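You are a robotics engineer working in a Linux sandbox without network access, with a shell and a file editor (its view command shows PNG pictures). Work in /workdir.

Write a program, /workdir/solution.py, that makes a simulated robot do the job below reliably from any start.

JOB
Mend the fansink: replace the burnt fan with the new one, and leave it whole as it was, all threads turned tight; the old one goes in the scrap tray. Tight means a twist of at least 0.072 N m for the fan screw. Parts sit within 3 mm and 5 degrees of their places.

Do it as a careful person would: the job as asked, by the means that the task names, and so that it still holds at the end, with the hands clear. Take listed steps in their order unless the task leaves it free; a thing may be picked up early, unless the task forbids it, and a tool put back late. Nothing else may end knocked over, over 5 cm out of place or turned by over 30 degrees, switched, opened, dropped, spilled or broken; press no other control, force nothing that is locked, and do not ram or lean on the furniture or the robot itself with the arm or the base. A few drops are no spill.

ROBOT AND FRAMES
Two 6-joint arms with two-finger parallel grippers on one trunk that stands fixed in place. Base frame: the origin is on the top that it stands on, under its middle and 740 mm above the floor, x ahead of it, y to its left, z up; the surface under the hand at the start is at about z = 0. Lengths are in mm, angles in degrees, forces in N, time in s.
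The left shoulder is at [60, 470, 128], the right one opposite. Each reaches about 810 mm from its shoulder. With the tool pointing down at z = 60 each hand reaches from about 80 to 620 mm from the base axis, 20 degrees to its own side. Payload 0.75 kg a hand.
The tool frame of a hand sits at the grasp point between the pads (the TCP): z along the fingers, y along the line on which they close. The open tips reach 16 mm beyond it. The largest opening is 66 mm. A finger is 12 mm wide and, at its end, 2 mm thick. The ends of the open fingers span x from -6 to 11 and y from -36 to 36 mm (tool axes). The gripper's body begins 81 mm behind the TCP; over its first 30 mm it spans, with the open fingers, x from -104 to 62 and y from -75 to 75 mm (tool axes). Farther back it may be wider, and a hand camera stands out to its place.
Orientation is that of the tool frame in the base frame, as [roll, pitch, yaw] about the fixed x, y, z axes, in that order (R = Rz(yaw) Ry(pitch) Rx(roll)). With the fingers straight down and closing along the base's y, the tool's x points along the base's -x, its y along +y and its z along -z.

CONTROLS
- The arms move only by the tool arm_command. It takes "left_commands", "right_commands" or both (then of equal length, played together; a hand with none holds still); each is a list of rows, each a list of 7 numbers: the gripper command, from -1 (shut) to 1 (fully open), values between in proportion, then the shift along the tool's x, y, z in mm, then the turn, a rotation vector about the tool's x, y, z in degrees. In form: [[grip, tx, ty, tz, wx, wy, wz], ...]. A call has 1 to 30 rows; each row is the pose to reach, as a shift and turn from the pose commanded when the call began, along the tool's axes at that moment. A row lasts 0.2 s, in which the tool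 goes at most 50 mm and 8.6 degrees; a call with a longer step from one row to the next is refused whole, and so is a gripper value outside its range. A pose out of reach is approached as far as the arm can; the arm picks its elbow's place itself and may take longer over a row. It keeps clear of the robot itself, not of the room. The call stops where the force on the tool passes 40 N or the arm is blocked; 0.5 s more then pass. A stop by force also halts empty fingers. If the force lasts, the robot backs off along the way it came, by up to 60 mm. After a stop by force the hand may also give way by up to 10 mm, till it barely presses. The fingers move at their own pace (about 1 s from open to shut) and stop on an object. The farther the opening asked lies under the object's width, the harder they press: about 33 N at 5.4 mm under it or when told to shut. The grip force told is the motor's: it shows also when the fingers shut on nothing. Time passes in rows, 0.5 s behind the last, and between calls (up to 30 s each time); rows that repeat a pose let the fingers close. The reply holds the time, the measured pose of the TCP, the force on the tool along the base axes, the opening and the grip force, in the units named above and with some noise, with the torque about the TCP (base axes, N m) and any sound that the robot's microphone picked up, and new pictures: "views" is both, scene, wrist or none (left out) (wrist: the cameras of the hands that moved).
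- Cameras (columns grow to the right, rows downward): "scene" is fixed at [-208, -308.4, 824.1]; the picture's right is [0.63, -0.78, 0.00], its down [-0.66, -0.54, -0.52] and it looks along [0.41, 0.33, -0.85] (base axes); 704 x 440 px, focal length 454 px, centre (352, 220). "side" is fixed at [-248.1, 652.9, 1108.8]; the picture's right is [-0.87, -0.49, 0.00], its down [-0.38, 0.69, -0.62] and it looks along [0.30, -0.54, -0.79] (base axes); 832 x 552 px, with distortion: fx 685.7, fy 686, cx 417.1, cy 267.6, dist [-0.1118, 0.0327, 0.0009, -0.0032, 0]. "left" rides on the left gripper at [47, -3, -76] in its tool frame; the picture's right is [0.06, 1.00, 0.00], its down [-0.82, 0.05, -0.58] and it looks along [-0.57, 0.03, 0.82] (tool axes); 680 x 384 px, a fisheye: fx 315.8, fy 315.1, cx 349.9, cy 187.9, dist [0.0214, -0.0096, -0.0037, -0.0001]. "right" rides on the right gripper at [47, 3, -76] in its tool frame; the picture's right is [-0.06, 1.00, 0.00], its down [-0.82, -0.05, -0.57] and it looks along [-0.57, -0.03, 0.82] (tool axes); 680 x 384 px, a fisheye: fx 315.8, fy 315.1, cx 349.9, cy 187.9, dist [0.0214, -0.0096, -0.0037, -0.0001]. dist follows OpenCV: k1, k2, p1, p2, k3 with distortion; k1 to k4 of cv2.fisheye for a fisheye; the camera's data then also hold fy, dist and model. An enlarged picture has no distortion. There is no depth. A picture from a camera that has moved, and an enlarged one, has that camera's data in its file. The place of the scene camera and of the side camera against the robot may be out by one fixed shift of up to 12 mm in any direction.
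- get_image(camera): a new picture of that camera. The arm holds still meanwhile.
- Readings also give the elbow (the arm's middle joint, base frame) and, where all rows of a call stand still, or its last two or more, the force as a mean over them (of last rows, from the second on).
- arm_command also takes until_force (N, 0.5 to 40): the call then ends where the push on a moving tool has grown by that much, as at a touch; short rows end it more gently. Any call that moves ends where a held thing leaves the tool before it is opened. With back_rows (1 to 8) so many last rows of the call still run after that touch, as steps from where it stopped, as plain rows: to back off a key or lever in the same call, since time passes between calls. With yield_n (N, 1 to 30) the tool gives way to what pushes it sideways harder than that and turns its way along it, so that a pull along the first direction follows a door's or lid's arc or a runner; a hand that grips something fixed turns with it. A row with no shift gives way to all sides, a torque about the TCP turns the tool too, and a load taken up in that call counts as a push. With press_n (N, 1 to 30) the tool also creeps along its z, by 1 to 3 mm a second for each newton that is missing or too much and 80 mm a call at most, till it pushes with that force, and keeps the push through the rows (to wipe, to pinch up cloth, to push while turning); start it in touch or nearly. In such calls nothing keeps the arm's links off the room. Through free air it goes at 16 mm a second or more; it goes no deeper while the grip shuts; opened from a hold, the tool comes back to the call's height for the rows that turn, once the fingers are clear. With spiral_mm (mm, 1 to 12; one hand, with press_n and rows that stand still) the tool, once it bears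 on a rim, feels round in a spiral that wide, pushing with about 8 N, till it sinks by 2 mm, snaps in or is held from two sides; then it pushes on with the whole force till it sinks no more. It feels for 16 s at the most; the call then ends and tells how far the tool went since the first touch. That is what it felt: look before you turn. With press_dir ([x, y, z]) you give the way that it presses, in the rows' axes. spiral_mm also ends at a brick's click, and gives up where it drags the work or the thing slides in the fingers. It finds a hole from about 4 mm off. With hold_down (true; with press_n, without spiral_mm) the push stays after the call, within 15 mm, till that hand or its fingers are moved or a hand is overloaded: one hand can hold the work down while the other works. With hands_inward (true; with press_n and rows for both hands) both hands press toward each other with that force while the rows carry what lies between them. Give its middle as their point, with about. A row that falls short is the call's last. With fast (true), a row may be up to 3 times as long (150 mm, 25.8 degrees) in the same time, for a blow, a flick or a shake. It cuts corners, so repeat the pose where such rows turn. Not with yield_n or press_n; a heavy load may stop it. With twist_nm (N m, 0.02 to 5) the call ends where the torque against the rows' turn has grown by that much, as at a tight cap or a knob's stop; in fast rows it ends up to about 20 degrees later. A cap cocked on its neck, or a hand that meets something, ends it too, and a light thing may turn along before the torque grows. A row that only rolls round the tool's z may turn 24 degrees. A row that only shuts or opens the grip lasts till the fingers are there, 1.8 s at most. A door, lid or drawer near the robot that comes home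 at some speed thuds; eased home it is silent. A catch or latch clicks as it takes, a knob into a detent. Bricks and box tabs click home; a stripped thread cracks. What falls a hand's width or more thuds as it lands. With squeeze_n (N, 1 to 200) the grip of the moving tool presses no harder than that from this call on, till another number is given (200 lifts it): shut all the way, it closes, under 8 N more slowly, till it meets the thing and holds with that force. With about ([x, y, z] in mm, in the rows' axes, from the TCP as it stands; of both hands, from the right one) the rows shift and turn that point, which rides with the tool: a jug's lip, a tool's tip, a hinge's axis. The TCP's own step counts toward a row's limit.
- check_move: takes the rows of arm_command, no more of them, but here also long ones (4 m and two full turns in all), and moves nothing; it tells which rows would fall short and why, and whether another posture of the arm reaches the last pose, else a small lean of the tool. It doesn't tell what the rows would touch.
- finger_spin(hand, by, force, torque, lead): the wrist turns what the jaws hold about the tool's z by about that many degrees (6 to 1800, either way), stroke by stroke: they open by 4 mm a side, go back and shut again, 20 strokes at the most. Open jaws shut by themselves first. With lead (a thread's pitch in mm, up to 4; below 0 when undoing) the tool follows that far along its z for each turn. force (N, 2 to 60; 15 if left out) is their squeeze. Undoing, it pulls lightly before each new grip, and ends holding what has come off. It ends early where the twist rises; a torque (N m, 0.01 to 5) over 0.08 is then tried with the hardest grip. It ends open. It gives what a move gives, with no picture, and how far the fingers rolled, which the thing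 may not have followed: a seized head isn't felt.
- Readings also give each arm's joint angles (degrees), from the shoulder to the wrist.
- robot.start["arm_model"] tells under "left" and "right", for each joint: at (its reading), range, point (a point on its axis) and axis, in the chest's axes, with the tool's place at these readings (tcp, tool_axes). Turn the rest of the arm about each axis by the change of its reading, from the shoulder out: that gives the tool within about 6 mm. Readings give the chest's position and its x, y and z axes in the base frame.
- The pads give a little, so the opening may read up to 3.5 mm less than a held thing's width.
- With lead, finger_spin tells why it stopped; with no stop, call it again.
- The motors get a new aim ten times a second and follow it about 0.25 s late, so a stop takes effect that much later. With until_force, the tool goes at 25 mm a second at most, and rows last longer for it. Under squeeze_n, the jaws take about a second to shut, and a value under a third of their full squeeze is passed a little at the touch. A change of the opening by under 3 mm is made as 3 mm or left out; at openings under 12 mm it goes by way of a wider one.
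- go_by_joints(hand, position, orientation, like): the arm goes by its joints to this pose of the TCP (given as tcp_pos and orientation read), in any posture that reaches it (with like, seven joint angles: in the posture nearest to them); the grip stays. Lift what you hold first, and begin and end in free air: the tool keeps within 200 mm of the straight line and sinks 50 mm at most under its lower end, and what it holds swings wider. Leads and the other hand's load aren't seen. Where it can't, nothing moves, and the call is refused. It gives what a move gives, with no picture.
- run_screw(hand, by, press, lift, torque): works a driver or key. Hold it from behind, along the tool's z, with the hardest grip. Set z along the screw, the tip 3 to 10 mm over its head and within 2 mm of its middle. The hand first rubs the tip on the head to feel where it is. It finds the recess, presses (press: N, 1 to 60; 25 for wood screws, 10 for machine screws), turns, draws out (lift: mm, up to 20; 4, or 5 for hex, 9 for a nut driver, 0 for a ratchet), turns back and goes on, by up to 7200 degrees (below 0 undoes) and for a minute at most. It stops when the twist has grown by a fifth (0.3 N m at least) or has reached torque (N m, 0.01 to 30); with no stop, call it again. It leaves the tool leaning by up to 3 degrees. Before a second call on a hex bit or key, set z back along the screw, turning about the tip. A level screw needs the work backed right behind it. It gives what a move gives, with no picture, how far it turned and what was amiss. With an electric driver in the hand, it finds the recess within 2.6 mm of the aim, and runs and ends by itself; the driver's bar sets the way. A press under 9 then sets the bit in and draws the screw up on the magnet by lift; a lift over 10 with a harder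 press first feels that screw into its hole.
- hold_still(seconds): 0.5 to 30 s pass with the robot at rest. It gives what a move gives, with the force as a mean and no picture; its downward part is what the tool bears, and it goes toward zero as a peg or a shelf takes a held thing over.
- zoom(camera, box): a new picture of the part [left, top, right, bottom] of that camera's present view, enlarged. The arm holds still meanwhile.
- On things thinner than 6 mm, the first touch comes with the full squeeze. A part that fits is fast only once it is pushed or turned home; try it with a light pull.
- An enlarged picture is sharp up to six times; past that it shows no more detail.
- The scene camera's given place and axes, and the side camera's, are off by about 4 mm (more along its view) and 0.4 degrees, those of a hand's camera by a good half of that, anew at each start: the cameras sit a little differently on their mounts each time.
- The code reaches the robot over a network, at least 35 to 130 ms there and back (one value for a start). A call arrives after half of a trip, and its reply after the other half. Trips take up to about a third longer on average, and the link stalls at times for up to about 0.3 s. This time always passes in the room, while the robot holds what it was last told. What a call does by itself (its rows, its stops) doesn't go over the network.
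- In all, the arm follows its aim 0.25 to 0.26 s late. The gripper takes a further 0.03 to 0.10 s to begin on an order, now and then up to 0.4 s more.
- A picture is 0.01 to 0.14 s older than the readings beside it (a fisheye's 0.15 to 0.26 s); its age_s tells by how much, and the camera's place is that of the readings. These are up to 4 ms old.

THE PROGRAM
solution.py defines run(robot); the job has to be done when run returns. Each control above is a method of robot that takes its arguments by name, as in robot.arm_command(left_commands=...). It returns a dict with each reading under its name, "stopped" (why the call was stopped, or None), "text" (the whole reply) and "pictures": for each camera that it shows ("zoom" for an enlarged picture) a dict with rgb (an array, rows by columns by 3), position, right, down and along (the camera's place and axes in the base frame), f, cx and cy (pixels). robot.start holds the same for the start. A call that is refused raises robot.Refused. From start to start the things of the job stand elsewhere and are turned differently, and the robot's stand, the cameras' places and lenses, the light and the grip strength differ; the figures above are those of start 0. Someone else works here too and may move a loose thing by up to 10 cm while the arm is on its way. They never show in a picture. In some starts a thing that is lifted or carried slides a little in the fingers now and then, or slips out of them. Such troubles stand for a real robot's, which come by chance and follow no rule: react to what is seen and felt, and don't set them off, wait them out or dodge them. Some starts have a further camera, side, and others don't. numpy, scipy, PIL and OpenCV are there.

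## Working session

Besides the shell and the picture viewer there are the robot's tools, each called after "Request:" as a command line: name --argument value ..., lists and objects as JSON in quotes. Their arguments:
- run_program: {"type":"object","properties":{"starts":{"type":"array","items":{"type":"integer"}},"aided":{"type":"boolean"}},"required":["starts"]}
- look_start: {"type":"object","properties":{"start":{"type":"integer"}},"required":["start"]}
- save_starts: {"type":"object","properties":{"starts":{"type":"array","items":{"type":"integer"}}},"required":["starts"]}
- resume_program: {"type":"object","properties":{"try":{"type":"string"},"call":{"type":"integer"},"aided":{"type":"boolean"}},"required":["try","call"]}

Start 0 reads:
time: 0.0
left_tcp_pos: [349.1, 52.3, 213.8]
left_orientation: [179.2, -0.5, 179.7]
left_contact_force: [-0.4, 0.6, -1.2]
left_wrist_torque: [-0.07, 0.0, -0.02]
left_gripper_width: 65.9
left_gripper_force: 0.0
left_joint angles: [55.3, 34.8, 0.0, 41.0, 0.0, 105.1, 55.0]
left_elbow: [185.0, 288.9, 340.1]
right_tcp_pos: [293.9, -196.8, 297.1]
right_orientation: [-179.3, -0.4, -179.9]
right_contact_force: [0.2, 0.3, 1.8]
right_wrist_torque: [-0.04, 0.0, -0.02]
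right_gripper_width: 65.9
right_gripper_force: 0.1
right_joint angles: [49.5, 2.3, 0.0, 74.0, -0.1, 104.6, 49.3]
right_elbow: [105.8, -416.0, 425.0]
chest position: [0.0, -0.1, 127.9]
chest axes: [[1.0, -0.0004, 0.0], [0.0004, 1.0, 0.0], [0.0, 0.0, 1.0]]
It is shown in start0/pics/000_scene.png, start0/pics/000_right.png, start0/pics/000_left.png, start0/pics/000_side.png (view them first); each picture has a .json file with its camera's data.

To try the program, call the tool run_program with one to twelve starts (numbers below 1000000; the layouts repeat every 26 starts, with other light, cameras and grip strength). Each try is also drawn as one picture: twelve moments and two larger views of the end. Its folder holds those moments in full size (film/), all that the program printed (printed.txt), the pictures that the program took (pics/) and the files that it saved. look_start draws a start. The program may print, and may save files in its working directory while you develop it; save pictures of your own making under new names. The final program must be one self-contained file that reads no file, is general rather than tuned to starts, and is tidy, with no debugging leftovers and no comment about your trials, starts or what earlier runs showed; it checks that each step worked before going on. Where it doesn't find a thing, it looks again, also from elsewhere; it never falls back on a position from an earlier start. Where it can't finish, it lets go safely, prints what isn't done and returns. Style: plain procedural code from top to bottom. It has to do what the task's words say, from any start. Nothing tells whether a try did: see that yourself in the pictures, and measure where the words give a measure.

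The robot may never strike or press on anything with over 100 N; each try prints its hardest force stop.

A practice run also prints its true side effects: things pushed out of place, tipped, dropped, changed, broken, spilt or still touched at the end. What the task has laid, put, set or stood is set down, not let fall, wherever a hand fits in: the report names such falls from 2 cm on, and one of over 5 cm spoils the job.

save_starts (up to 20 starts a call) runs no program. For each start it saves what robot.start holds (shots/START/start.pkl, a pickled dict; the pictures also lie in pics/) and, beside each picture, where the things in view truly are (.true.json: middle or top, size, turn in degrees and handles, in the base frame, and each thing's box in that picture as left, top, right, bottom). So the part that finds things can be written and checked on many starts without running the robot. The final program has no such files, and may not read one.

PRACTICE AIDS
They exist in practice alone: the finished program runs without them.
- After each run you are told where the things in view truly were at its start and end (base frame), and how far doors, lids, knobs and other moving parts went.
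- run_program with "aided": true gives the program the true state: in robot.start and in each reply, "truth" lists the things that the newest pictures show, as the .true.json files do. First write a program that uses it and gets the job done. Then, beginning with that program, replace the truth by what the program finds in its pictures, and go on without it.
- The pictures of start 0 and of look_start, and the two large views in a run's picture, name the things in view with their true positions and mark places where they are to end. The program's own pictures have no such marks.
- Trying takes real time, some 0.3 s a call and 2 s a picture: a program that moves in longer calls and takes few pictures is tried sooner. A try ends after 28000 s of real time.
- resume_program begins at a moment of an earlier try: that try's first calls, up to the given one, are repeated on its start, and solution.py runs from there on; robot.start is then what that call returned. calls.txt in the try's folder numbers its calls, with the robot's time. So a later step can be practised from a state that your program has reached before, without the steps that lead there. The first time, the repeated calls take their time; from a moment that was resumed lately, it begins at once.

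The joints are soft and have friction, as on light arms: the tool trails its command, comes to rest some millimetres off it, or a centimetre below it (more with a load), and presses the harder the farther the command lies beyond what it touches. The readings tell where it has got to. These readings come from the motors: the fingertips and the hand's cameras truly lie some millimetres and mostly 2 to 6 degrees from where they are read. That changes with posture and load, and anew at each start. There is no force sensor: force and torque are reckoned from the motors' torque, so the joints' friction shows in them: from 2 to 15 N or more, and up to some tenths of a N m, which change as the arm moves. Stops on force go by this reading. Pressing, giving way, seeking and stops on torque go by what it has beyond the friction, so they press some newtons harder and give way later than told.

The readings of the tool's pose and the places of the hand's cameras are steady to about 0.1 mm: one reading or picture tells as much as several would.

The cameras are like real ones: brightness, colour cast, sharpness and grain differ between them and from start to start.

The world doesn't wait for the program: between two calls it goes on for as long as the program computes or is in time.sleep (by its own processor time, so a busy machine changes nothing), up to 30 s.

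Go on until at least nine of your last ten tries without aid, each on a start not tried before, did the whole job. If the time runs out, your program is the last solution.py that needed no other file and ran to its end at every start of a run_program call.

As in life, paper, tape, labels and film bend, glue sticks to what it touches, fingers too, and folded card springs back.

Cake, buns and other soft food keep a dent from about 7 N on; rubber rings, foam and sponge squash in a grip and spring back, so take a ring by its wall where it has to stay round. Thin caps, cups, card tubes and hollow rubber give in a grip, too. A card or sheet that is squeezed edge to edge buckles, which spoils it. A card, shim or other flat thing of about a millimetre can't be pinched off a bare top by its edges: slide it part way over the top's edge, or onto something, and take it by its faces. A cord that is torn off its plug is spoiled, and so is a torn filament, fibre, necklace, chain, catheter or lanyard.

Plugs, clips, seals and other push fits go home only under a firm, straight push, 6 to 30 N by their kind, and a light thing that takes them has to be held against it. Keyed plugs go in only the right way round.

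```bash
cd /workdir; ls -laR . | head -50; cat start0/pics/*.json | head -150; nproc; python3 -V; pip list 2>/dev/null
```

```text
.:
total 16
drwxr-xr-x  4 agent agent 4096 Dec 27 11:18 .
drwxr-xr-x 22 root  root  4096 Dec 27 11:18 ..
drwxr-xr-x  2 agent agent 4096 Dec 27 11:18 pics
drwxr-xr-x  3 agent agent 4096 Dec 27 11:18 start0

./pics:
total 8
drwxr-xr-x 2 agent agent 4096 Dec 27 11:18 .
drwxr-xr-x 4 agent agent 4096 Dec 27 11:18 ..

./start0:
total 12
drwxr-xr-x 3 agent agent 4096 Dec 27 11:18 .
drwxr-xr-x 4 agent agent 4096 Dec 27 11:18 ..
drwxr-xr-x 2 agent agent 4096 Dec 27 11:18 pics

./start0/pics:
total 1924
drwxr-xr-x 2 agent agent   4096 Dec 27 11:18 .
drwxr-xr-x 3 agent agent   4096 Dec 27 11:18 ..
-rw-r--r-- 1 agent agent    271 Jan  1  1970 000_left.json
-rw-r--r-- 1 agent agent 333227 Jan  1  1970 000_left.png
-rw-r--r-- 1 agent agent    275 Jan  1  1970 000_right.json
-rw-r--r-- 1 agent agent 394642 Jan  1  1970 000_right.png
-rw-r--r-- 1 agent agent    197 Jan  1  1970 000_scene.json
-rw-r--r-- 1 agent agent 471833 Jan  1  1970 000_scene.png
-rw-r--r-- 1 agent agent    277 Jan  1  1970 000_side.json
-rw-r--r-- 1 agent agent 735376 Jan  1  1970 000_side.png
{"position": [302.5, 48.8, 289.9], "right": [-0.0553, 0.9984, 0.0137], "down": [0.8225, 0.0378, 0.5675], "along": [0.566, 0.0427, -0.8233], "f": 315.8, "cx": 349.9, "cy": 187.9, "fy": 315.1, "dist": [0.0214, -0.0096, -0.0037, -0.0001], "model": "fisheye", "age_s": 0.226}{"position": [247.4, -192.2, 374.2], "right": [0.0578, 0.9982, -0.014], "down": [0.8218, -0.0396, 0.5684], "along": [0.5668, -0.0443, -0.8226], "f": 315.8, "cx": 349.9, "cy": 187.9, "fy": 315.1, "dist": [0.0214, -0.0096, -0.0037, -0.0001], "model": "fisheye", "age_s": 0.164}{"position": [-208.0, -308.4, 824.1], "right": [0.6311, -0.7757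, 0.0], "down": [-0.6608, -0.5376, -0.5238], "along": [0.4063, 0.3306, -0.8518], "f": 454.5, "cx": 352.0, "cy": 220.0, "age_s": 0.113}{"position": [-248.1, 652.9, 1108.8], "right": [-0.8732, -0.4873, 0.0], "down": [-0.3832, 0.6867, -0.6178], "along": [0.3011, -0.5395, -0.7863], "f": 685.7, "cx": 417.1, "cy": 267.6, "fy": 686.0, "dist": [-0.1118, 0.0327, 0.0009, -0.0032, 0], "model": "radial", "age_s": 0.058}2
Python 3.13.15
```

View /workdir/start0/pics/000_scene.png

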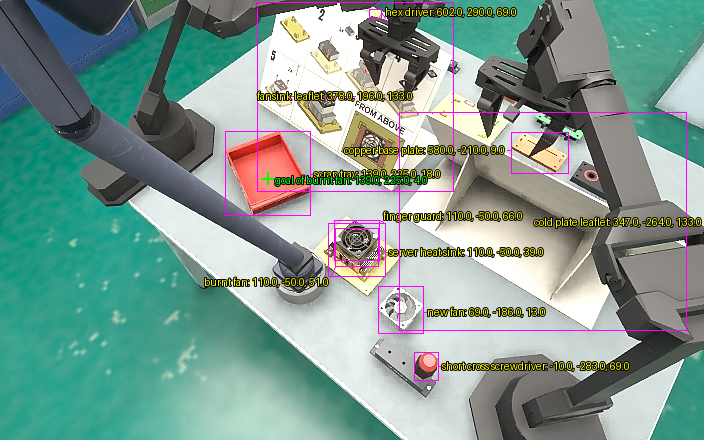

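View /workdir/start0/pics/000_right.png

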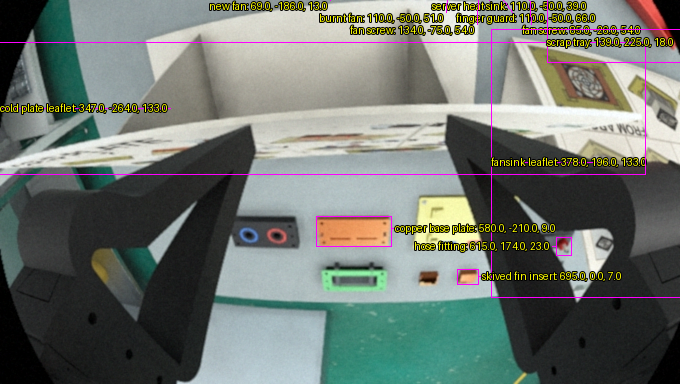

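View /workdir/start0/pics/000_left.png

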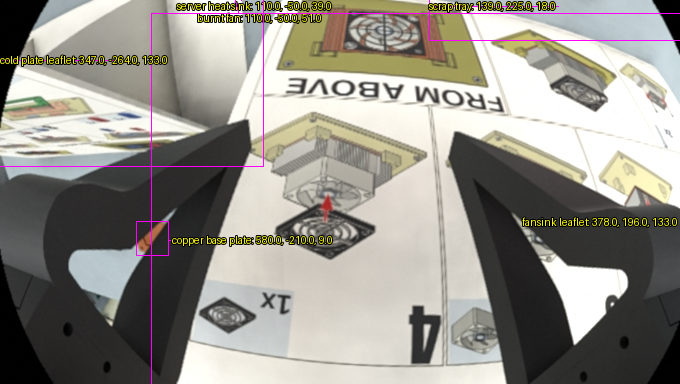

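View /workdir/start0/pics/000_side.png

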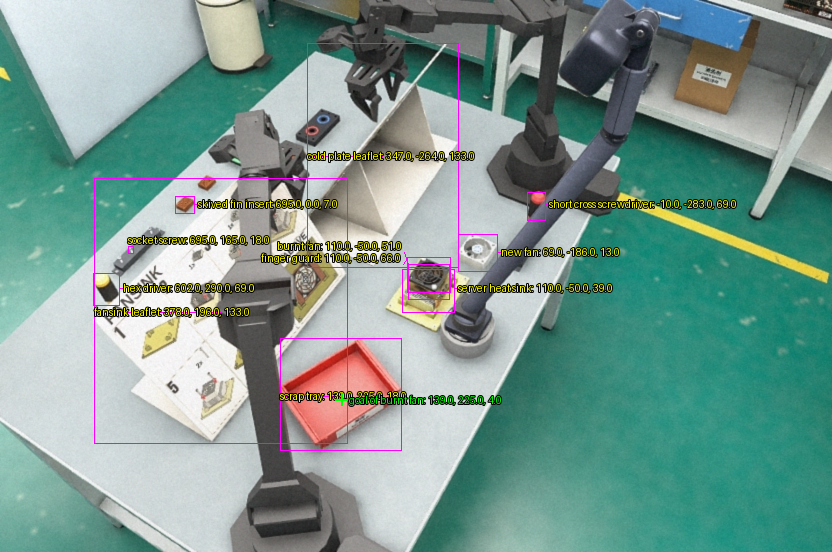

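Request:
save_starts --starts '[0,1,2,3,4,5,6,7,8,9,10,11,12]'

```text
shots/0: start.pkl, pics/000_scene.true.json, pics/000_right.true.json, pics/000_left.true.json, pics/000_side.true.json
shots/1: start.pkl, pics/000_scene.true.json, pics/000_right.true.json, pics/000_left.true.json, pics/000_side.true.json
shots/2: start.pkl, pics/000_scene.true.json, pics/000_right.true.json, pics/000_left.true.json, pics/000_side.true.json
shots/3: start.pkl, pics/000_scene.true.json, pics/000_right.true.json, pics/000_left.true.json, pics/000_side.true.json
shots/4: start.pkl, pics/000_scene.true.json, pics/000_right.true.json, pics/000_left.true.json, pics/000_side.true.json
start 5: the simulator could not run this start; take another
shots/6: start.pkl, pics/000_scene.true.json, pics/000_right.true.json, pics/000_left.true.json, pics/000_side.true.json
shots/7: start.pkl, pics/000_scene.true.json, pics/000_right.true.json, pics/000_left.true.json, pics/000_side.true.json
shots/8: start.pkl, pics/000_scene.true.json, pics/000_right.true.json, pics/000_left.true.json, pics/000_side.true.json
shots/9: start.pkl, pics/000_scene.true.json, pics/000_right.true.json, pics/000_left.true.json, pics/000_side.true.json
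shots/10: start.pkl, pics/000_scene.true.json, pics/000_right.true.json, pics/000_left.true.json, pics/000_side.true.json
shots/11: start.pkl, pics/000_scene.true.json, pics/000_right.true.json, pics/000_left.true.json, pics/000_side.true.json
shots/12: start.pkl, pics/000_scene.true.json, pics/000_right.true.json, pics/000_left.true.json, pics/000_side.true.json
```

```bash
cd /workdir; python3 -c "
import numpy, scipy, cv2, PIL
print(numpy.__version__, scipy.__version__, cv2.__version__, PIL.__version__)
import importlib
for m in ['matplotlib','torch','sklearn','skimage','mujoco','numba']:
    try:
        importlib.import_module(m); print(m,'ok')
    except Exception as e: print(m,'no')
"; free -g; which gcc
```

```text
2.3.5 1.16.1 4.12.0 12.3.0
matplotlib no
torch no
sklearn no
skimage no
mujoco ok
numba no
               total        used        free      shared  buff/cache   available
Mem:               3           0           3           0           0           3
Swap:              0           0           0which: no gcc in (/usr/local/sbin:/usr/local/bin:/usr/sbin:/usr/bin:/sbin:/bin)
```

Request:
save_starts --starts '[13,14,15,16,17,18,19,20,21,22,23,24,25,26,31]'

```text
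shots/13: start.pkl, pics/000_scene.true.json, pics/000_right.true.json, pics/000_left.true.json, pics/000_side.true.json
start 14: the simulator could not run this start; take another
start 15: the simulator could not run this start; take another
shots/16: start.pkl, pics/000_scene.true.json, pics/000_right.true.json, pics/000_left.true.json, pics/000_side.true.json
shots/17: start.pkl, pics/000_scene.true.json, pics/000_right.true.json, pics/000_left.true.json, pics/000_side.true.json
start 18: the simulator could not run this start; take another
shots/19: start.pkl, pics/000_scene.true.json, pics/000_right.true.json, pics/000_left.true.json, pics/000_side.true.json
start 20: the simulator could not run this start; take another
shots/21: start.pkl, pics/000_scene.true.json, pics/000_right.true.json, pics/000_left.true.json, pics/000_side.true.json
shots/22: start.pkl, pics/000_scene.true.json, pics/000_right.true.json, pics/000_left.true.json, pics/000_side.true.json
shots/23: start.pkl, pics/000_scene.true.json, pics/000_right.true.json, pics/000_left.true.json, pics/000_side.true.json
shots/24: start.pkl, pics/000_scene.true.json, pics/000_right.true.json, pics/000_left.true.json, pics/000_side.true.json
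shots/25: start.pkl, pics/000_scene.true.json, pics/000_right.true.json, pics/000_left.true.json, pics/000_side.true.json
shots/26: start.pkl, pics/000_scene.true.json, pics/000_right.true.json, pics/000_left.true.json, pics/000_side.true.json
shots/31: start.pkl, pics/000_scene.true.json, pics/000_right.true.json, pics/000_left.true.json, pics/000_side.true.json
```

```bash
cd /workdir; ls shots/0 shots/0/pics; cat shots/0/pics/000_scene.true.json; echo; cat shots/0/pics/000_right.true.json; python3 -c "
import pickle
d=pickle.load(open('shots/0/start.pkl','rb'))
for k,v in d.items():
    if k=='pictures':
        for c,p in v.items(): print(c,{a:(b if a!='rgb' else b.shape) for a,b in p.items()})
    else: print(k,repr(v))
"
```

```text
shots/0:
pics
start.pkl

shots/0/pics:
000_left.json
000_left.png
000_left.true.json
000_right.json
000_right.png
000_right.true.json
000_scene.json
000_scene.png
000_scene.true.json
000_side.json
000_side.png
000_side.true.json
{"time_s": 0.0, "things": [{"name": "server heat sink", "centre": [110.0, -50.0, 39.0], "size": [90.0, 66.0, 61.0], "yaw": -90.0, "tilt": 0, "foot_top_z": [8.0, 69.0], "box": [328, 223, 385, 276]}, {"name": "new fan", "centre": [69.0, -186.0, 13.0], "size": [60.0, 60.0, 25.0], "yaw": -91.0, "tilt": 0, "foot_top_z": [0.0, 25.0], "box": [378, 286, 423, 333]}, {"name": "finger guard", "centre": [110.0, -50.0, 66.0], "size": [60.0, 60.0, 7.0], "yaw": -90.0, "tilt": 0, "foot_top_z": [63.0, 70.0], "box": [334, 220, 379, 260]}, {"name": "fan screw", "centre": [85.0, -26.0, 54.0], "size": [9.0, 9.0, 40.0], "yaw": -90.0, "tilt": 0, "foot_top_z": [34.0, 74.0]}, {"name": "fan screw", "centre": [134.0, -75.0, 54.0], "size": [9.0, 9.0, 40.0], "yaw": -90.0, "tilt": 0, "foot_top_z": [34.0, 74.0]}, {"name": "burnt fan", "centre":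 [110.0, -50.0, 51.0], "size": [60.0, 60.0, 25.0], "yaw": -90.0, "tilt": 0, "foot_top_z": [38.0, 63.0], "box": [335, 228, 378, 266]}, {"name": "scrap tray", "top": [139.0, 225.0, 4.0], "size": [148.0, 118.0], "yaw": -114.0}, {"name": "fansink leaflet", "centre": [378.0, 196.0, 133.0], "size": [420.0, 193.0, 265.0], "yaw": -91.0, "tilt": 0, "foot_top_z": [0.0, 265.0], "box": [257, 2, 453, 191]}, {"name": "cold plate leaflet", "centre": [347.0, -264.0, 133.0], "size": [420.0, 193.0, 265.0], "yaw": 93.0, "tilt": 0, "foot_top_z": [0.0, 265.0], "box": [399, 112, 686, 330]}, {"name": "scrap tray", "centre": [139.0, 225.0, 18.0], "size": [176.0, 130.0, 35.0], "yaw": -114.0, "tilt": 0, "foot_top_z": [0.0, 35.0], "box": [225, 131, 310, 215]}, {"name": "hose fitting", "centre": [615.0, 174.0, 23.0], "size": [22.0, 22.0, 32.0], "yaw": 90.0, "tilt": 0, "foot_top_z": [7.0, 39.0]}, {"name": "hex driver", "centre": [602.0, 290.0, 69.0], "size": [32.0, 28.0, 130.0], "yaw": 90.0, "tilt": 1, "foot_top_z": [4.0, 135.0], "box": [369, 9, 381, 18]}, {"name": "short cross screwdriver", "centre": [-10.0, -283.0, 69.0], "size": [32.0, 28.0, 130.0], "yaw": -90.0, "tilt": 1, "foot_top_z": [4.0, 134.0], "box": [414, 352, 438, 380]}, {"name": "copper base plate", "centre": [580.0, -210.0, 9.0], "size": [112.0, 56.0, 18.0], "yaw": 90.0, "tilt": 0, "foot_top_z": [0.0, 18.0], "box": [511, 132, 568, 173]}, {"name": "skived fin insert", "centre": [695.0, 0.0, 7.0], "size": [32.0, 26.0, 13.0], "yaw": 90.0, "tilt": 0, "foot_top_z": [0.0, 13.0]}, {"name": "socket screw", "centre": [695.0, 165.0, 18.0], "size": [8.0, 8.0, 27.0], "yaw": 90.0, "tilt": 0, "foot_top_z": [4.0, 31.0]}]}
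{"time_s": 0.0, "things": [{"name": "server heat sink", "centre": [110.0, -50.0, 39.0], "size": [90.0, 66.0, 61.0], "yaw": -90.0, "tilt": 0, "foot_top_z": [8.0, 69.0], "box": [432, -150, 546, -59]}, {"name": "new fan", "centre": [69.0, -186.0, 13.0], "size": [60.0, 60.0, 25.0], "yaw": -91.0, "tilt": 0, "foot_top_z": [0.0, 25.0], "box": [334, -167, 405, -115]}, {"name": "finger guard", "centre": [110.0, -50.0, 66.0], "size": [60.0, 60.0, 7.0], "yaw": -90.0, "tilt": 0, "foot_top_z": [63.0, 70.0], "box": [456, -152, 569, -66]}, {"name": "fan screw", "centre": [85.0, -26.0, 54.0], "size": [9.0, 9.0, 40.0], "yaw": -90.0, "tilt": 0, "foot_top_z": [34.0, 74.0], "box": [522, -134, 540, -120]}, {"name": "fan screw", "centre": [134.0, -75.0, 54.0], "size": [9.0, 9.0, 40.0], "yaw": -90.0, "tilt": 0, "foot_top_z": [34.0, 74.0], "box": [481, -106, 496, -93]}, {"name": "burnt fan", "centre": [110.0, -50.0, 51.0], "size": [60.0, 60.0, 25.0], "yaw": -90.0, "tilt": 0, "foot_top_z": [38.0, 63.0], "box": [450, -147, 553, -65]}, {"name": "scrap tray", "top": [139.0, 225.0, 4.0], "size": [148.0, 118.0], "yaw": -114.0}, {"name": "fansink leaflet", "centre": [378.0, 196.0, 133.0], "size": [420.0, 193.0, 265.0], "yaw": -91.0, "tilt": 0, "foot_top_z": [0.0, 265.0], "box": [491, 29, 705, 297]}, {"name": "cold plate leaflet", "centre": [347.0, -264.0, 133.0], "size": [420.0, 193.0, 265.0], "yaw": 93.0, "tilt": 0, "foot_top_z": [0.0, 265.0], "box": [-4, 42, 645, 174]}, {"name": "scrap tray", "centre": [139.0, 225.0, 18.0], "size": [176.0, 130.0, 35.0], "yaw": -114.0, "tilt": 0, "foot_top_z": [0.0, 35.0], "box": [547, -130, 694, 62]}, {"name": "hose fitting", "centre": [615.0, 174.0, 23.0], "size": [22.0, 22.0, 32.0], "yaw": 90.0, "tilt": 0, "foot_top_z": [7.0, 39.0], "box": [556, 237, 571, 255]}, {"name":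 "hex driver", "centre": [602.0, 290.0, 69.0], "size": [32.0, 28.0, 130.0], "yaw": 90.0, "tilt": 1, "foot_top_z": [4.0, 135.0]}, {"name": "short cross screwdriver", "centre": [-10.0, -283.0, 69.0], "size": [32.0, 28.0, 130.0], "yaw": -90.0, "tilt": 1, "foot_top_z": [4.0, 134.0]}, {"name": "copper base plate", "centre": [580.0, -210.0, 9.0], "size": [112.0, 56.0, 18.0], "yaw": 90.0, "tilt": 0, "foot_top_z": [0.0, 18.0], "box": [316, 216, 391, 246]}, {"name": "skived fin insert", "centre": [695.0, 0.0, 7.0], "size": [32.0, 26.0, 13.0], "yaw": 90.0, "tilt": 0, "foot_top_z": [0.0, 13.0], "box": [457, 269, 478, 284]}, {"name": "socket screw", "centre": [695.0, 165.0, 18.0], "size": [8.0, 8.0, 27.0], "yaw": 90.0, "tilt": 0, "foot_top_z": [4.0, 31.0]}]}stopped None
text 'time: 0.0\nleft_tcp_pos: [349.1, 52.3, 213.8]\nleft_orientation: [179.2, -0.5, 179.7]\nleft_contact_force: [-0.4, 0.6, -1.2]\nleft_wrist_torque: [-0.07, 0.0, -0.02]\nleft_gripper_width: 65.9\nleft_gripper_force: 0.0\nleft_joint angles: [55.3, 34.8, 0.0, 41.0, 0.0, 105.1, 55.0]\nleft_elbow: [185.0, 288.9, 340.1]\nright_tcp_pos: [293.9, -196.8, 297.1]\nright_orientation: [-179.3, -0.4, -179.9]\nright_contact_force: [0.2, 0.3, 1.8]\nright_wrist_torque: [-0.04, 0.0, -0.02]\nright_gripper_width: 65.9\nright_gripper_force: 0.1\nright_joint angles: [49.5, 2.3, 0.0, 74.0, -0.1, 104.6, 49.3]\nright_elbow: [105.8, -416.0, 425.0]\nchest position: [0.0, -0.1, 127.9]\nchest axes: [[1.0, -0.0004, 0.0], [0.0004, 1.0, 0.0], [0.0, 0.0, 1.0]]'
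time 0.0
left_tcp_pos [349.1, 52.3, 213.8]
left_orientation [179.2, -0.5, 179.7]
left_contact_force [-0.4, 0.6, -1.2]
left_wrist_torque [-0.07, 0.0, -0.02]
left_gripper_width 65.9
left_gripper_force 0.0
left_joint angles [55.3, 34.8, 0.0, 41.0, 0.0, 105.1, 55.0]
left_elbow [185.0, 288.9, 340.1]
right_tcp_pos [293.9, -196.8, 297.1]
right_orientation [-179.3, -0.4, -179.9]
right_contact_force [0.2, 0.3, 1.8]
right_wrist_torque [-0.04, 0.0, -0.02]
right_gripper_width 65.9
right_gripper_force 0.1
right_joint angles [49.5, 2.3, 0.0, 74.0, -0.1, 104.6, 49.3]
right_elbow [105.8, -416.0, 425.0]
chest position [0.0, -0.1, 127.9]
chest axes [[1.0, -0.0004, 0.0], [0.0004, 1.0, 0.0], [0.0, 0.0, 1.0]]
scene {'position': array([-208. , -308.4,  824.1]), 'right': array([ 0.6311, -0.7757,  0.    ]), 'down': array([-0.6608, -0.5376, -0.5238]), 'along': array([ 0.4063,  0.3306, -0.8518]), 'f': 454.5, 'cx': 352.0, 'cy': 220.0, 'age_s': 0.113, 'rgb': (440, 704, 3)}
right {'position': array([ 247.4, -192.2,  374.2]), 'right': array([ 0.0578,  0.9982, -0.014 ]), 'down': array([ 0.8218, -0.0396,  0.5684]), 'along': array([ 0.5668, -0.0443, -0.8226]), 'f': 315.8, 'cx': 349.9, 'cy': 187.9, 'fy': 315.1, 'dist': array([ 0.0214, -0.0096, -0.0037, -0.0001]), 'model': 'fisheye', 'age_s': 0.164, 'rgb': (384, 680, 3)}
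left {'position': array([302.5,  48.8, 289.9]), 'right': array([-0.0553,  0.9984,  0.0137]), 'down': array([0.8225, 0.0378, 0.5675]), 'along': array([ 0.566 ,  0.0427, -0.8233]), 'f': 315.8, 'cx': 349.9, 'cy': 187.9, 'fy': 315.1, 'dist': array([ 0.0214, -0.0096, -0.0037, -0.0001]), 'model': 'fisheye', 'age_s': 0.226, 'rgb': (384, 680, 3)}
side {'position': array([-248.1,  652.9, 1108.8]), 'right': array([-0.8732, -0.4873,  0.    ]), 'down': array([-0.3832,  0.6867, -0.6178]), 'along': array([ 0.3011, -0.5395, -0.7863]), 'f': 685.7, 'cx': 417.1, 'cy': 267.6, 'fy': 686.0, 'dist': array([-0.1118,  0.0327,  0.0009, -0.0032,  0.    ]), 'model': 'radial', 'age_s': 0.058, 'rgb': (552, 832, 3)}
arm_model {'left': {'at': [55.33, 34.85, 0.0, 41.04, -0.02, 105.09, 55.04], 'range': [[-175.0, 175.0], [-104.0, 70.0], [0.0, 0.0], [2.0, 178.0], [-175.0, 175.0], [-105.0, 126.0], [-175.0, 175.0]], 'point': [[60.0, 470.0, -48.0], [60.0, 470.0, 0.0], [60.0, 470.0, 0.0], [185.3, 288.8, 212.2], [295.6, 129.3, 261.0], [350.8, 49.5, 285.4], [349.8, 51.0, 180.6]], 'axis': [[0.0, 0.0, -1.0], [0.8225, 0.5688, 0.0], [0.0, 0.0, 0.0], [0.8225, 0.5688, 0.0], [-0.5516, 0.7976, -0.2438], [0.8224, 0.5689, 0.0004], [0.0094, -0.0142, 0.9999]], 'slides': [False, False, False, False, False, False, False], 'tcp': [349.0, 52.4, 85.6], 'tool_axes': [[-1.0, 0.0042, 0.0086], [0.0043, 0.9999, 0.0142], [-0.0086, 0.0142, -0.9999]]}, 'right': {'at': [49.5, 2.29, 0.0, 73.96, -0.1, 104.62, 49.3], 'range': [[-175.0, 175.0], [-104.0, 70.0], [0.0, 0.0], [2.0, 178.0], [-175.0, 175.0], [-105.0, 126.0], [-175.0, 175.0]], 'point': [[60.0, -470.0, -48.0], [60.0, -470.0, 0.0], [60.0, -470.0, 0.0], [106.4, -415.6, 297.4], [232.6, -267.9, 345.0], [295.7, -194.1, 368.8], [294.8, -195.4, 264.0]], 'axis': [[0.0, 0.0, 1.0], [-0.7604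, 0.6495, 0.0], [0.0, 0.0, 0.0], [-0.7604, 0.6495, 0.0], [0.6308, 0.7386, 0.2378], [-0.7601, 0.6498, -0.0016], [-0.0086, -0.0126, -0.9999]], 'slides': [False, False, False, False, False, False, False], 'tcp': [294.0, -196.6, 169.0], 'tool_axes': [[-1.0, -0.0022, 0.0078], [-0.0023, 0.9999, -0.0126], [-0.0078, -0.0126, -0.9999]]}}
```

```bash
cd /workdir; cat > tab.py <<'E'
import json,glob,pickle,os
ss=sorted(int(x) for x in os.listdir('shots'))
for s in ss:
    if not os.path.exists(f'shots/{s}/start.pkl'): continue
    t=json.load(open(f'shots/{s}/pics/000_scene.true.json'))['things']
    d=pickle.load(open(f'shots/{s}/start.pkl','rb'))
    print('---',s,list(d['pictures']), 'L',d['left_tcp_pos'],'R',d['right_tcp_pos'],'cam',d['pictures']['scene']['position'], d['pictures']['scene']['f'], 'sh',d['arm_model']['left']['point'][1],d['chest position'])
    for x in t:
        if 'centre' in x and x['name'] in('server heat sink','new fan','fan screw','scrap tray','short cross screwdriver','fansink leaflet') or 'leaflet' in x['name']:
            print('   ',x['name'],x['centre'],x['size'],x['yaw'])
    print('    others',[x['name'] for x in t if not( x['name'] in('server heat sink','new fan','fan screw','scrap tray','short cross screwdriver','fansink leaflet','burnt fan','finger guard') or 'leaflet' in x['name'])])
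E
python3 tab.py
```

```text
--- 0 ['scene', 'right', 'left', 'side'] L [349.1, 52.3, 213.8] R [293.9, -196.8, 297.1] cam [-208.  -308.4  824.1] 454.5 sh [60.0, 470.0, 0.0] [0.0, -0.1, 127.9]
    server heat sink [110.0, -50.0, 39.0] [90.0, 66.0, 61.0] -90.0
    new fan [69.0, -186.0, 13.0] [60.0, 60.0, 25.0] -91.0
    fan screw [85.0, -26.0, 54.0] [9.0, 9.0, 40.0] -90.0
    fan screw [134.0, -75.0, 54.0] [9.0, 9.0, 40.0] -90.0
    fansink leaflet [378.0, 196.0, 133.0] [420.0, 193.0, 265.0] -91.0
    cold plate leaflet [347.0, -264.0, 133.0] [420.0, 193.0, 265.0] 93.0
    scrap tray [139.0, 225.0, 18.0] [176.0, 130.0, 35.0] -114.0
    short cross screwdriver [-10.0, -283.0, 69.0] [32.0, 28.0, 130.0] -90.0
    others ['hose fitting', 'hex driver', 'copper base plate', 'skived fin insert', 'socket screw']
--- 1 ['scene', 'right', 'left', 'side'] L [348.6, 51.8, 213.8] R [316.3, -274.0, 293.1] cam [-280.9  658.9  606.5] 585.9 sh [60.0, 470.0, 0.0] [-0.2, 0.1, 128.0]
    server heat sink [110.0, -50.0, 39.0] [90.0, 66.0, 61.0] -90.0
    new fan [99.0, -233.0, 13.0] [60.0, 60.0, 25.0] 16.0
    fan screw [134.0, -75.0, 54.0] [9.0, 9.0, 40.0] -90.0
    fansink leaflet [363.0, 201.0, 133.0] [420.0, 193.0, 265.0] -97.0
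    cold plate leaflet [346.0, -258.0, 133.0] [420.0, 193.0, 265.0] 90.0
    scrap tray [104.0, 216.0, 18.0] [176.0, 130.0, 35.0] -53.0
    short cross screwdriver [-10.0, -283.0, 69.0] [32.0, 28.0, 130.0] -90.0
    others ['dust cap', 'dust cap', 'manifold block', 'copper base plate', 'skived fin insert', 'skived fin insert']
--- 2 ['scene', 'right', 'left', 'side'] L [334.8, 108.6, 214.3] R [300.4, -186.8, 287.6] cam [-163.6 -702.8  599.8] 526.3 sh [60.0, 470.0, 0.0] [0.1, -0.1, 128.0]
    server heat sink [110.0, 0.0, 39.0] [90.0, 66.0, 61.0] -90.0
    new fan [107.0, -288.0, 13.0] [60.0, 60.0, 25.0] -47.0
    fan screw [134.0, -25.0, 54.0] [9.0, 9.0, 40.0] -90.0
    cold plate leaflet [336.0, -210.0, 133.0] [420.0, 193.0, 265.0] 90.0
    fansink leaflet [339.0, 281.0, 133.0] [420.0, 193.0, 265.0] -75.0
    scrap tray [96.0, 246.0, 18.0] [176.0, 130.0, 35.0] -92.0
    short cross screwdriver [-10.0, -233.0, 69.0] [32.0, 28.0, 130.0] -90.0
    others ['hose fitting', 'hose fitting', 'copper base plate', 'manifold block', 'skived fin insert', 'skived fin insert']
--- 3 ['scene', 'right', 'left', 'side'] L [382.6, 165.1, 214.2] R [336.5, -106.5, 214.2] cam [-414.6 1235.2 1140. ] 604.4 sh [60.0, 470.0, 0.0] [0.0, 0.1, 127.9]
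    server heat sink [110.0, 0.0, 39.0] [90.0, 66.0, 61.0] -90.0
    new fan [150.0, -161.0, 13.0] [60.0, 60.0, 25.0] 67.0
    fan screw [86.0, 24.0, 54.0] [9.0, 9.0, 40.0] -90.0
    fan screw [134.0, -25.0, 54.0] [9.0, 9.0, 40.0] -90.0
    cold plate leaflet [336.0, -210.0, 133.0] [420.0, 193.0, 265.0] 90.0
    fansink leaflet [290.0, 296.0, 133.0] [420.0, 193.0, 265.0] -93.0
    others ['dust cap', 'dust cap', 'hose fitting', 'hex driver', 'hose fitting', 'copper base plate', 'socket screw']
--- 4 ['scene', 'right', 'left', 'side'] L [322.8, 140.5, 214.9] R [395.2, -469.6, 210.0] cam [-304.8 -730.7  668.4] 578.4 sh [60.0, 470.0, 0.0] [0.1, -0.0, 128.1]
    server heat sink [110.0, 0.0, 39.0] [90.0, 66.0, 61.0] -90.0
    new fan [127.0, -157.0, 13.0] [60.0, 60.0, 25.0] 129.0
    fansink leaflet [340.0, 294.0, 133.0] [420.0, 193.0, 265.0] -74.0
    cold plate leaflet [336.0, -210.0, 133.0] [420.0, 193.0, 265.0] 90.0
    scrap tray [81.0, 203.0, 18.0] [176.0, 130.0, 35.0] -89.0
    others ['dust cap', 'dust cap', 'manifold block', 'hex driver', 'copper base plate']
--- 6 ['scene', 'right', 'left', 'side'] L [408.8, 82.2, 213.7] R [354.6, -218.3, 215.6] cam [-62.8 556.4 873.7] 477.8 sh [60.0, 470.0, 0.0] [-0.1, 0.0, 128.0]
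    server heat sink [110.0, 0.0, 39.0] [90.0, 66.0, 61.0] -90.0
    new fan [99.0, -296.0, 13.0] [60.0, 60.0, 25.0] 6.0
    cold plate leaflet [336.0, -210.0, 133.0] [420.0, 193.0, 265.0] 90.0
    fansink leaflet [330.0, 289.0, 133.0] [420.0, 193.0, 265.0] -101.0
    others ['dust cap', 'dust cap', 'hose fitting', 'hose fitting', 'copper base plate', 'manifold block', 'hex driver', 'skived fin insert', 'socket screw']
--- 7 ['scene', 'right', 'left', 'side'] L [364.8, 204.2, 277.4] R [331.0, -123.4, 214.8] cam [-243.2  215.7  937.5] 467.6 sh [60.0, 470.0, 0.0] [-0.1, 0.1, 127.9]
    server heat sink [110.0, 0.0, 39.0] [90.0, 66.0, 61.0] -90.0
    new fan [162.0, -193.0, 13.0] [60.0, 60.0, 25.0] -78.0
    fan screw [86.0, 24.0, 54.0] [9.0, 9.0, 40.0] -90.0
    fan screw [134.0, -25.0, 54.0] [9.0, 9.0, 40.0] -90.0
    cold plate leaflet [336.0, -210.0, 133.0] [420.0, 193.0, 265.0] 90.0
    fansink leaflet [276.0, 320.0, 133.0] [420.0, 193.0, 265.0] -96.0
    others ['dust cap', 'dust cap', 'copper base plate', 'hex driver', 'hose fitting', 'hose fitting', 'manifold block']
--- 8 ['scene', 'right', 'left', 'side'] L [308.1, 173.4, 284.9] R [333.3, -121.3, 214.6] cam [ -49.6 -423.   806.1] 511.2 sh [60.0, 470.0, 0.0] [-0.2, 0.0, 128.1]
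    server heat sink [110.0, 0.0, 39.0] [90.0, 66.0, 61.0] -90.0
    new fan [91.0, -159.0, 13.0] [60.0, 60.0, 25.0] -95.0
    fan screw [134.0, -25.0, 54.0] [9.0, 9.0, 40.0] -90.0
    cold plate leaflet [342.0, -212.0, 133.0] [420.0, 193.0, 265.0] 91.0
    fansink leaflet [347.0, 253.0, 133.0] [420.0, 193.0, 265.0] -75.0
    scrap tray [48.0, 204.0, 18.0] [176.0, 130.0, 35.0] -112.0
    short cross screwdriver [-10.0, -233.0, 69.0] [32.0, 28.0, 130.0] -90.0
    others ['copper base plate', 'manifold block', 'hex driver', 'fibre gasket', 'hose fitting', 'hose fitting']
--- 9 ['scene', 'right', 'left', 'side'] L [326.2, 132.9, 214.8] R [395.4, -470.7, 207.8] cam [ -564.4 -1346.   1094.3] 604.4 sh [60.0, 470.0, 0.0] [0.1, 0.2, 127.8]
    server heat sink [110.0, 0.0, 39.0] [90.0, 66.0, 61.0] -90.0
    new fan [127.0, -178.0, 13.0] [60.0, 60.0, 25.0] -139.0
    fansink leaflet [306.0, 337.0, 133.0] [420.0, 193.0, 265.0] -80.0
    cold plate leaflet [336.0, -210.0, 133.0] [420.0, 193.0, 265.0] 90.0
    scrap tray [8.0, 173.0, 18.0] [176.0, 130.0, 35.0] -80.0
    others ['dust cap', 'manifold block', 'hose fitting', 'hex driver', 'copper base plate', 'skived fin insert']
--- 10 ['scene', 'right', 'left', 'side'] L [288.5, 3.8, 213.6] R [246.3, -254.4, 243.8] cam [-495.4  914.7  783.9] 604.4 sh [60.0, 470.0, 0.0] [0.0, -0.0, 127.9]
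    server heat sink [110.0, -50.0, 39.0] [90.0, 66.0, 61.0] -90.0
    new fan [134.0, -285.0, 13.0] [60.0, 60.0, 25.0] -27.0
    fan screw [85.0, -26.0, 54.0] [9.0, 9.0, 40.0] -90.0
    fan screw [134.0, -75.0, 54.0] [9.0, 9.0, 40.0] -90.0
    cold plate leaflet [349.0, -267.0, 133.0] [420.0, 193.0, 265.0] 93.0
    fansink leaflet [303.0, 244.0, 133.0] [420.0, 193.0, 265.0] -94.0
    short cross screwdriver [-10.0, -283.0, 69.0] [32.0, 28.0, 130.0] -90.0
    scrap tray [72.0, 170.0, 18.0] [176.0, 130.0, 35.0] -60.0
    others ['dust cap', 'dust cap', 'hose fitting', 'copper base plate', 'manifold block']
--- 11 ['scene', 'right', 'left', 'side'] L [274.0, 90.1, 290.0] R [315.1, -159.6, 263.3] cam [-331.7  642.1  629.2] 604.4 sh [60.0, 470.0, 0.0] [-0.1, -0.2, 128.0]
    server heat sink [110.0, 0.0, 39.0] [90.0, 66.0, 61.0] -90.0
    new fan [114.0, -269.0, 13.0] [60.0, 60.0, 25.0] 38.0
    fan screw [86.0, 24.0, 54.0] [9.0, 9.0, 40.0] -90.0
    fan screw [134.0, -25.0, 54.0] [9.0, 9.0, 40.0] -90.0
    cold plate leaflet [336.0, -210.0, 133.0] [420.0, 193.0, 265.0] 90.0
    fansink leaflet [298.0, 258.0, 133.0] [420.0, 193.0, 265.0] -93.0
    short cross screwdriver [-10.0, -233.0, 69.0] [32.0, 28.0, 130.0] -90.0
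    scrap tray [60.0, 229.0, 18.0] [176.0, 130.0, 35.0] -112.0
    others ['copper base plate', 'manifold block', 'dust cap', 'fibre gasket', 'hose fitting']
--- 12 ['scene', 'right', 'left', 'side'] L [366.8, 200.8, 237.8] R [263.3, -116.9, 278.8] cam [-340.5  380.2 1273.9] 604.4 sh [60.0, 470.0, 0.0] [-0.1, -0.0, 127.7]
    server heat sink [110.0, 0.0, 39.0] [90.0, 66.0, 61.0] -90.0
    new fan [165.0, -188.0, 13.0] [60.0, 60.0, 25.0] 69.0
    fan screw [85.0, 24.0, 54.0] [9.0, 9.0, 40.0] -90.0
    fan screw [134.0, -25.0, 54.0] [9.0, 9.0, 40.0] -90.0
    fansink leaflet [291.0, 347.0, 133.0] [420.0, 193.0, 265.0] -101.0
    cold plate leaflet [336.0, -210.0, 133.0] [420.0, 193.0, 265.0] 90.0
    short cross screwdriver [-10.0, -233.0, 69.0] [32.0, 28.0, 130.0] -90.0
    others ['dust cap', 'dust cap', 'hex driver', 'hose fitting', 'hose fitting', 'socket screw']
--- 13 ['scene', 'right', 'left', 'side'] L [329.0, 123.9, 214.7] R [339.8, -97.1, 214.1] cam [-138.3 -622.8  602.1] 501.9 sh [60.0, 470.0, 0.0] [-0.2, -0.0, 128.2]
    server heat sink [110.0, 0.0, 39.0] [90.0, 66.0, 61.0] -90.0
    new fan [112.0, -232.0, 13.0] [60.0, 60.0, 25.0] -136.0
    fan screw [86.0, 24.0, 54.0] [9.0, 9.0, 40.0] -90.0
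    fan screw [134.0, -25.0, 54.0] [9.0, 9.0, 40.0] -90.0
    cold plate leaflet [336.0, -210.0, 133.0] [420.0, 193.0, 265.0] 90.0
    fansink leaflet [338.0, 247.0, 133.0] [420.0, 193.0, 265.0] -80.0
    short cross screwdriver [-10.0, -233.0, 69.0] [32.0, 28.0, 130.0] -90.0
    scrap tray [13.0, 253.0, 18.0] [176.0, 130.0, 35.0] -91.0
    others ['copper base plate', 'hose fitting', 'manifold block', 'fibre gasket', 'skived fin insert']
--- 16 ['scene', 'right', 'left', 'side'] L [304.3, 179.2, 272.3] R [326.8, -130.9, 236.7] cam [ 67.5 355.9 988.3] 413.1 sh [60.0, 470.0, 0.0] [-0.0, 0.1, 128.1]
    server heat sink [110.0, 0.0, 39.0] [90.0, 66.0, 61.0] -90.0
    new fan [134.0, -119.0, 13.0] [60.0, 60.0, 25.0] -91.0
    fan screw [86.0, 24.0, 54.0] [9.0, 9.0, 40.0] -90.0
    fan screw [134.0, -25.0, 54.0] [9.0, 9.0, 40.0] -90.0
    cold plate leaflet [336.0, -210.0, 133.0] [420.0, 193.0, 265.0] 90.0
    fansink leaflet [317.0, 307.0, 133.0] [420.0, 193.0, 265.0] -111.0
    scrap tray [30.0, 204.0, 18.0] [176.0, 130.0, 35.0] -91.0
    short cross screwdriver [-10.0, -233.0, 69.0] [32.0, 28.0, 130.0] -90.0
    others ['copper base plate', 'dust cap', 'dust cap', 'hex driver', 'manifold block']
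--- 17 ['scene', 'right', 'left', 'side'] L [382.5, 169.7, 256.2] R [383.9, -163.6, 214.3] cam [-146.3  830.3  670.4] 564.7 sh [60.0, 470.0, 0.0] [-0.0, -0.1, 127.9]
    server heat sink [110.0, 0.0, 39.0] [90.0, 66.0, 61.0] -90.0
    new fan [176.0, -150.0, 13.0] [60.0, 60.0, 25.0] -115.0
    cold plate leaflet [336.0, -210.0, 133.0] [420.0, 193.0, 265.0] 90.0
    fansink leaflet [298.0, 317.0, 133.0] [420.0, 193.0, 265.0] -96.0
    others ['copper base plate', 'dust cap', 'dust cap', 'hex driver', 'manifold block', 'hose fitting', 'hose fitting', 'fibre gasket', 'socket screw']
--- 19 ['scene', 'right', 'left', 'side'] L [330.9, 122.6, 258.2] R [396.3, -470.0, 252.1] cam [-624.4  368.1  681.4] 591.0 sh [60.0, 470.0, 0.0] [0.1, 0.1, 128.1]
    server heat sink [110.0, 0.0, 39.0] [90.0, 66.0, 61.0] -90.0
    new fan [67.0, -248.0, 13.0] [60.0, 60.0, 25.0] -16.0
    fansink leaflet [316.0, 294.0, 133.0] [420.0, 193.0, 265.0] -74.0
    cold plate leaflet [336.0, -210.0, 133.0] [420.0, 193.0, 265.0] 90.0
    scrap tray [45.0, 205.0, 18.0] [176.0, 130.0, 35.0] -65.0
    others ['dust cap', 'manifold block', 'hose fitting', 'hose fitting', 'hex driver', 'copper base plate', 'skived fin insert']
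--- 21 ['scene', 'right', 'left', 'side'] L [345.9, 233.8, 216.0] R [340.6, -94.8, 237.0] cam [-446.2  840.5  887. ] 604.4 sh [60.0, 470.0, 0.0] [0.1, 0.2, 128.1]
    server heat sink [110.0, 0.0, 39.0] [90.0, 66.0, 61.0] -90.0
    new fan [142.0, -141.0, 13.0] [60.0, 60.0, 25.0] -59.0
    fan screw [86.0, 24.0, 54.0] [9.0, 9.0, 40.0] -90.0
    fan screw [134.0, -25.0, 54.0] [9.0, 9.0, 40.0] -90.0
    fansink leaflet [340.0, 233.0, 133.0] [420.0, 193.0, 265.0] -88.0
    cold plate leaflet [336.0, -210.0, 133.0] [420.0, 193.0, 265.0] 90.0
    scrap tray [5.0, 248.0, 18.0] [176.0, 130.0, 35.0] -85.0
    short cross screwdriver [-10.0, -233.0, 69.0] [32.0, 28.0, 130.0] -90.0
    others ['hex driver', 'hose fitting', 'copper base plate', 'manifold block', 'socket screw']
--- 22 ['scene', 'right', 'left', 'side'] L [404.0, 267.1, 215.9] R [395.5, -469.9, 210.1] cam [-250.5 -623.3  851.3] 549.2 sh [60.0, 470.0, 0.0] [0.0, 0.1, 127.9]
    server heat sink [110.0, 0.0, 39.0] [90.0, 66.0, 61.0] -90.0
    new fan [124.0, -143.0, 13.0] [60.0, 60.0, 25.0] -119.0
    fansink leaflet [306.0, 294.0, 133.0] [420.0, 193.0, 265.0] -84.0
    cold plate leaflet [336.0, -210.0, 133.0] [420.0, 193.0, 265.0] 90.0
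    others ['hex driver', 'dust cap', 'dust cap', 'hose fitting', 'hose fitting', 'manifold block', 'socket screw', 'socket screw', 'socket screw']
--- 23 ['scene', 'right', 'left', 'side'] L [375.0, 182.8, 215.2] R [395.9, -471.2, 208.3] cam [-353.   718.   632.2] 604.4 sh [60.0, 470.0, 0.0] [0.0, 0.0, 127.8]
    server heat sink [110.0, 0.0, 39.0] [90.0, 66.0, 61.0] -90.0
    new fan [153.0, -171.0, 13.0] [60.0, 60.0, 25.0] 82.0
    fansink leaflet [281.0, 286.0, 133.0] [420.0, 193.0, 265.0] -91.0
    cold plate leaflet [336.0, -210.0, 133.0] [420.0, 193.0, 265.0] 90.0
    scrap tray [52.0, 222.0, 18.0] [176.0, 130.0, 35.0] -128.0
    others ['dust cap', 'dust cap', 'hex driver', 'hose fitting', 'hose fitting', 'manifold block', 'skived fin insert', 'copper base plate']
--- 24 ['scene', 'right', 'left', 'side'] L [321.2, 145.5, 270.3] R [314.9, -160.5, 274.3] cam [-262.4  692.9  617. ] 604.4 sh [60.0, 470.0, 0.0] [-0.0, 0.1, 128.1]
    server heat sink [110.0, 0.0, 39.0] [90.0, 66.0, 61.0] -90.0
    new fan [85.0, -207.0, 13.0] [60.0, 60.0, 25.0] -65.0
    fan screw [86.0, 24.0, 54.0] [9.0, 9.0, 40.0] -90.0
    fan screw [134.0, -25.0, 54.0] [9.0, 9.0, 40.0] -90.0
    cold plate leaflet [336.0, -210.0, 133.0] [420.0, 193.0, 265.0] 90.0
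    fansink leaflet [352.0, 264.0, 133.0] [420.0, 193.0, 265.0] -85.0
    scrap tray [76.0, 191.0, 18.0] [176.0, 130.0, 35.0] -81.0
    short cross screwdriver [-10.0, -233.0, 69.0] [32.0, 28.0, 130.0] -90.0
    others ['copper base plate', 'hose fitting', 'manifold block', 'fibre gasket']
--- 25 ['scene', 'right', 'left', 'side'] L [326.0, 133.9, 215.1] R [382.8, -166.5, 215.0] cam [-259.2 -424.2  766.9] 529.7 sh [60.0, 470.0, 0.0] [-0.1, 0.0, 127.8]
    server heat sink [110.0, 0.0, 39.0] [90.0, 66.0, 61.0] -90.0
    new fan [161.0, -246.0, 13.0] [60.0, 60.0, 25.0] 130.0
    fan screw [86.0, 24.0, 54.0] [9.0, 9.0, 40.0] -90.0
    fan screw [134.0, -25.0, 54.0] [9.0, 9.0, 40.0] -90.0
    cold plate leaflet [336.0, -210.0, 133.0] [420.0, 193.0, 265.0] 90.0
    fansink leaflet [365.0, 296.0, 133.0] [420.0, 193.0, 265.0] -96.0
    scrap tray [129.0, 219.0, 18.0] [176.0, 130.0, 35.0] -84.0
    others ['copper base plate', 'dust cap', 'dust cap', 'manifold block', 'hose fitting', 'fibre gasket']
--- 26 ['scene', 'right', 'left', 'side'] L [288.2, 11.1, 213.5] R [293.9, -195.5, 302.5] cam [-291.  -265.   833.8] 513.5 sh [60.0, 470.0, 0.0] [0.1, 0.0, 128.1]
    server heat sink [110.0, -50.0, 39.0] [90.0, 66.0, 61.0] -90.0
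    new fan [69.0, -186.0, 13.0] [60.0, 60.0, 25.0] -91.0
    fan screw [85.0, -26.0, 54.0] [9.0, 9.0, 40.0] -90.0
    fan screw [134.0, -75.0, 54.0] [9.0, 9.0, 40.0] -90.0
    cold plate leaflet [347.0, -264.0, 133.0] [420.0, 193.0, 265.0] 92.0
    fansink leaflet [378.0, 196.0, 133.0] [420.0, 193.0, 265.0] -91.0
    scrap tray [139.0, 225.0, 18.0] [176.0, 130.0, 35.0] -114.0
    short cross screwdriver [-10.0, -283.0, 69.0] [32.0, 28.0, 130.0] -90.0
    others ['copper base plate', 'hose fitting', 'manifold block', 'hex driver']
--- 31 ['scene', 'right', 'left', 'side'] L [325.6, 135.6, 237.2] R [338.9, -98.1, 214.7] cam [-288.1 -820.3  808.9] 604.4 sh [60.0, 470.0, 0.0] [0.1, -0.1, 128.0]
    server heat sink [110.0, 0.0, 39.0] [90.0, 66.0, 61.0] -90.0
    new fan [117.0, -168.0, 13.0] [60.0, 60.0, 25.0] 112.0
    cold plate leaflet [336.0, -210.0, 133.0] [420.0, 193.0, 265.0] 90.0
    fansink leaflet [381.0, 242.0, 133.0] [420.0, 193.0, 265.0] -88.0
    scrap tray [59.0, 185.0, 18.0] [176.0, 130.0, 35.0] -97.0
    short cross screwdriver [-10.0, -233.0, 69.0] [32.0, 28.0, 130.0] -90.0
    others ['copper base plate', 'hose fitting', 'hex driver', 'manifold block', 'fibre gasket', 'skived fin insert', 'skived fin insert']
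```

```bash
cd /workdir; mkdir -p w; cat > mont.py <<'E'
import cv2,numpy as np,sys
def mont(ims,cols,labels=None):
    h=max(i.shape[0] for i in ims); w=max(i.shape[1] for i in ims)
    rows=(len(ims)+cols-1)//cols
    out=np.zeros((rows*h,cols*w,3),np.uint8)
    for k,i in enumerate(ims):
        i=i.copy()
        if i.ndim==2: i=cv2.cvtColor(i,cv2.COLOR_GRAY2BGR)
        if labels: cv2.putText(i,str(labels[k]),(5,20),0,0.6,(0,255,255),2)
        out[k//cols*h:k//cols*h+i.shape[0],k%cols*w:k%cols*w+i.shape[1]]=i
    return out
if __name__=='__main__':
    out=sys.argv[1]; cols=int(sys.argv[2]); fs=sys.argv[3:]
    cv2.imwrite(out,mont([cv2.imread(f) for f in fs],cols,[f[-28:] for f in fs]))
E
python3 mont.py w/m1.png 3 shots/{1,2,3,4,6,7,8,9,10}/pics/000_scene.png;python3 mont.py w/m2.png 3 shots/{11,12,13,16,17,19,21,22,23,24,25,31}/pics/000_scene.png
```

```text
(no output)
```

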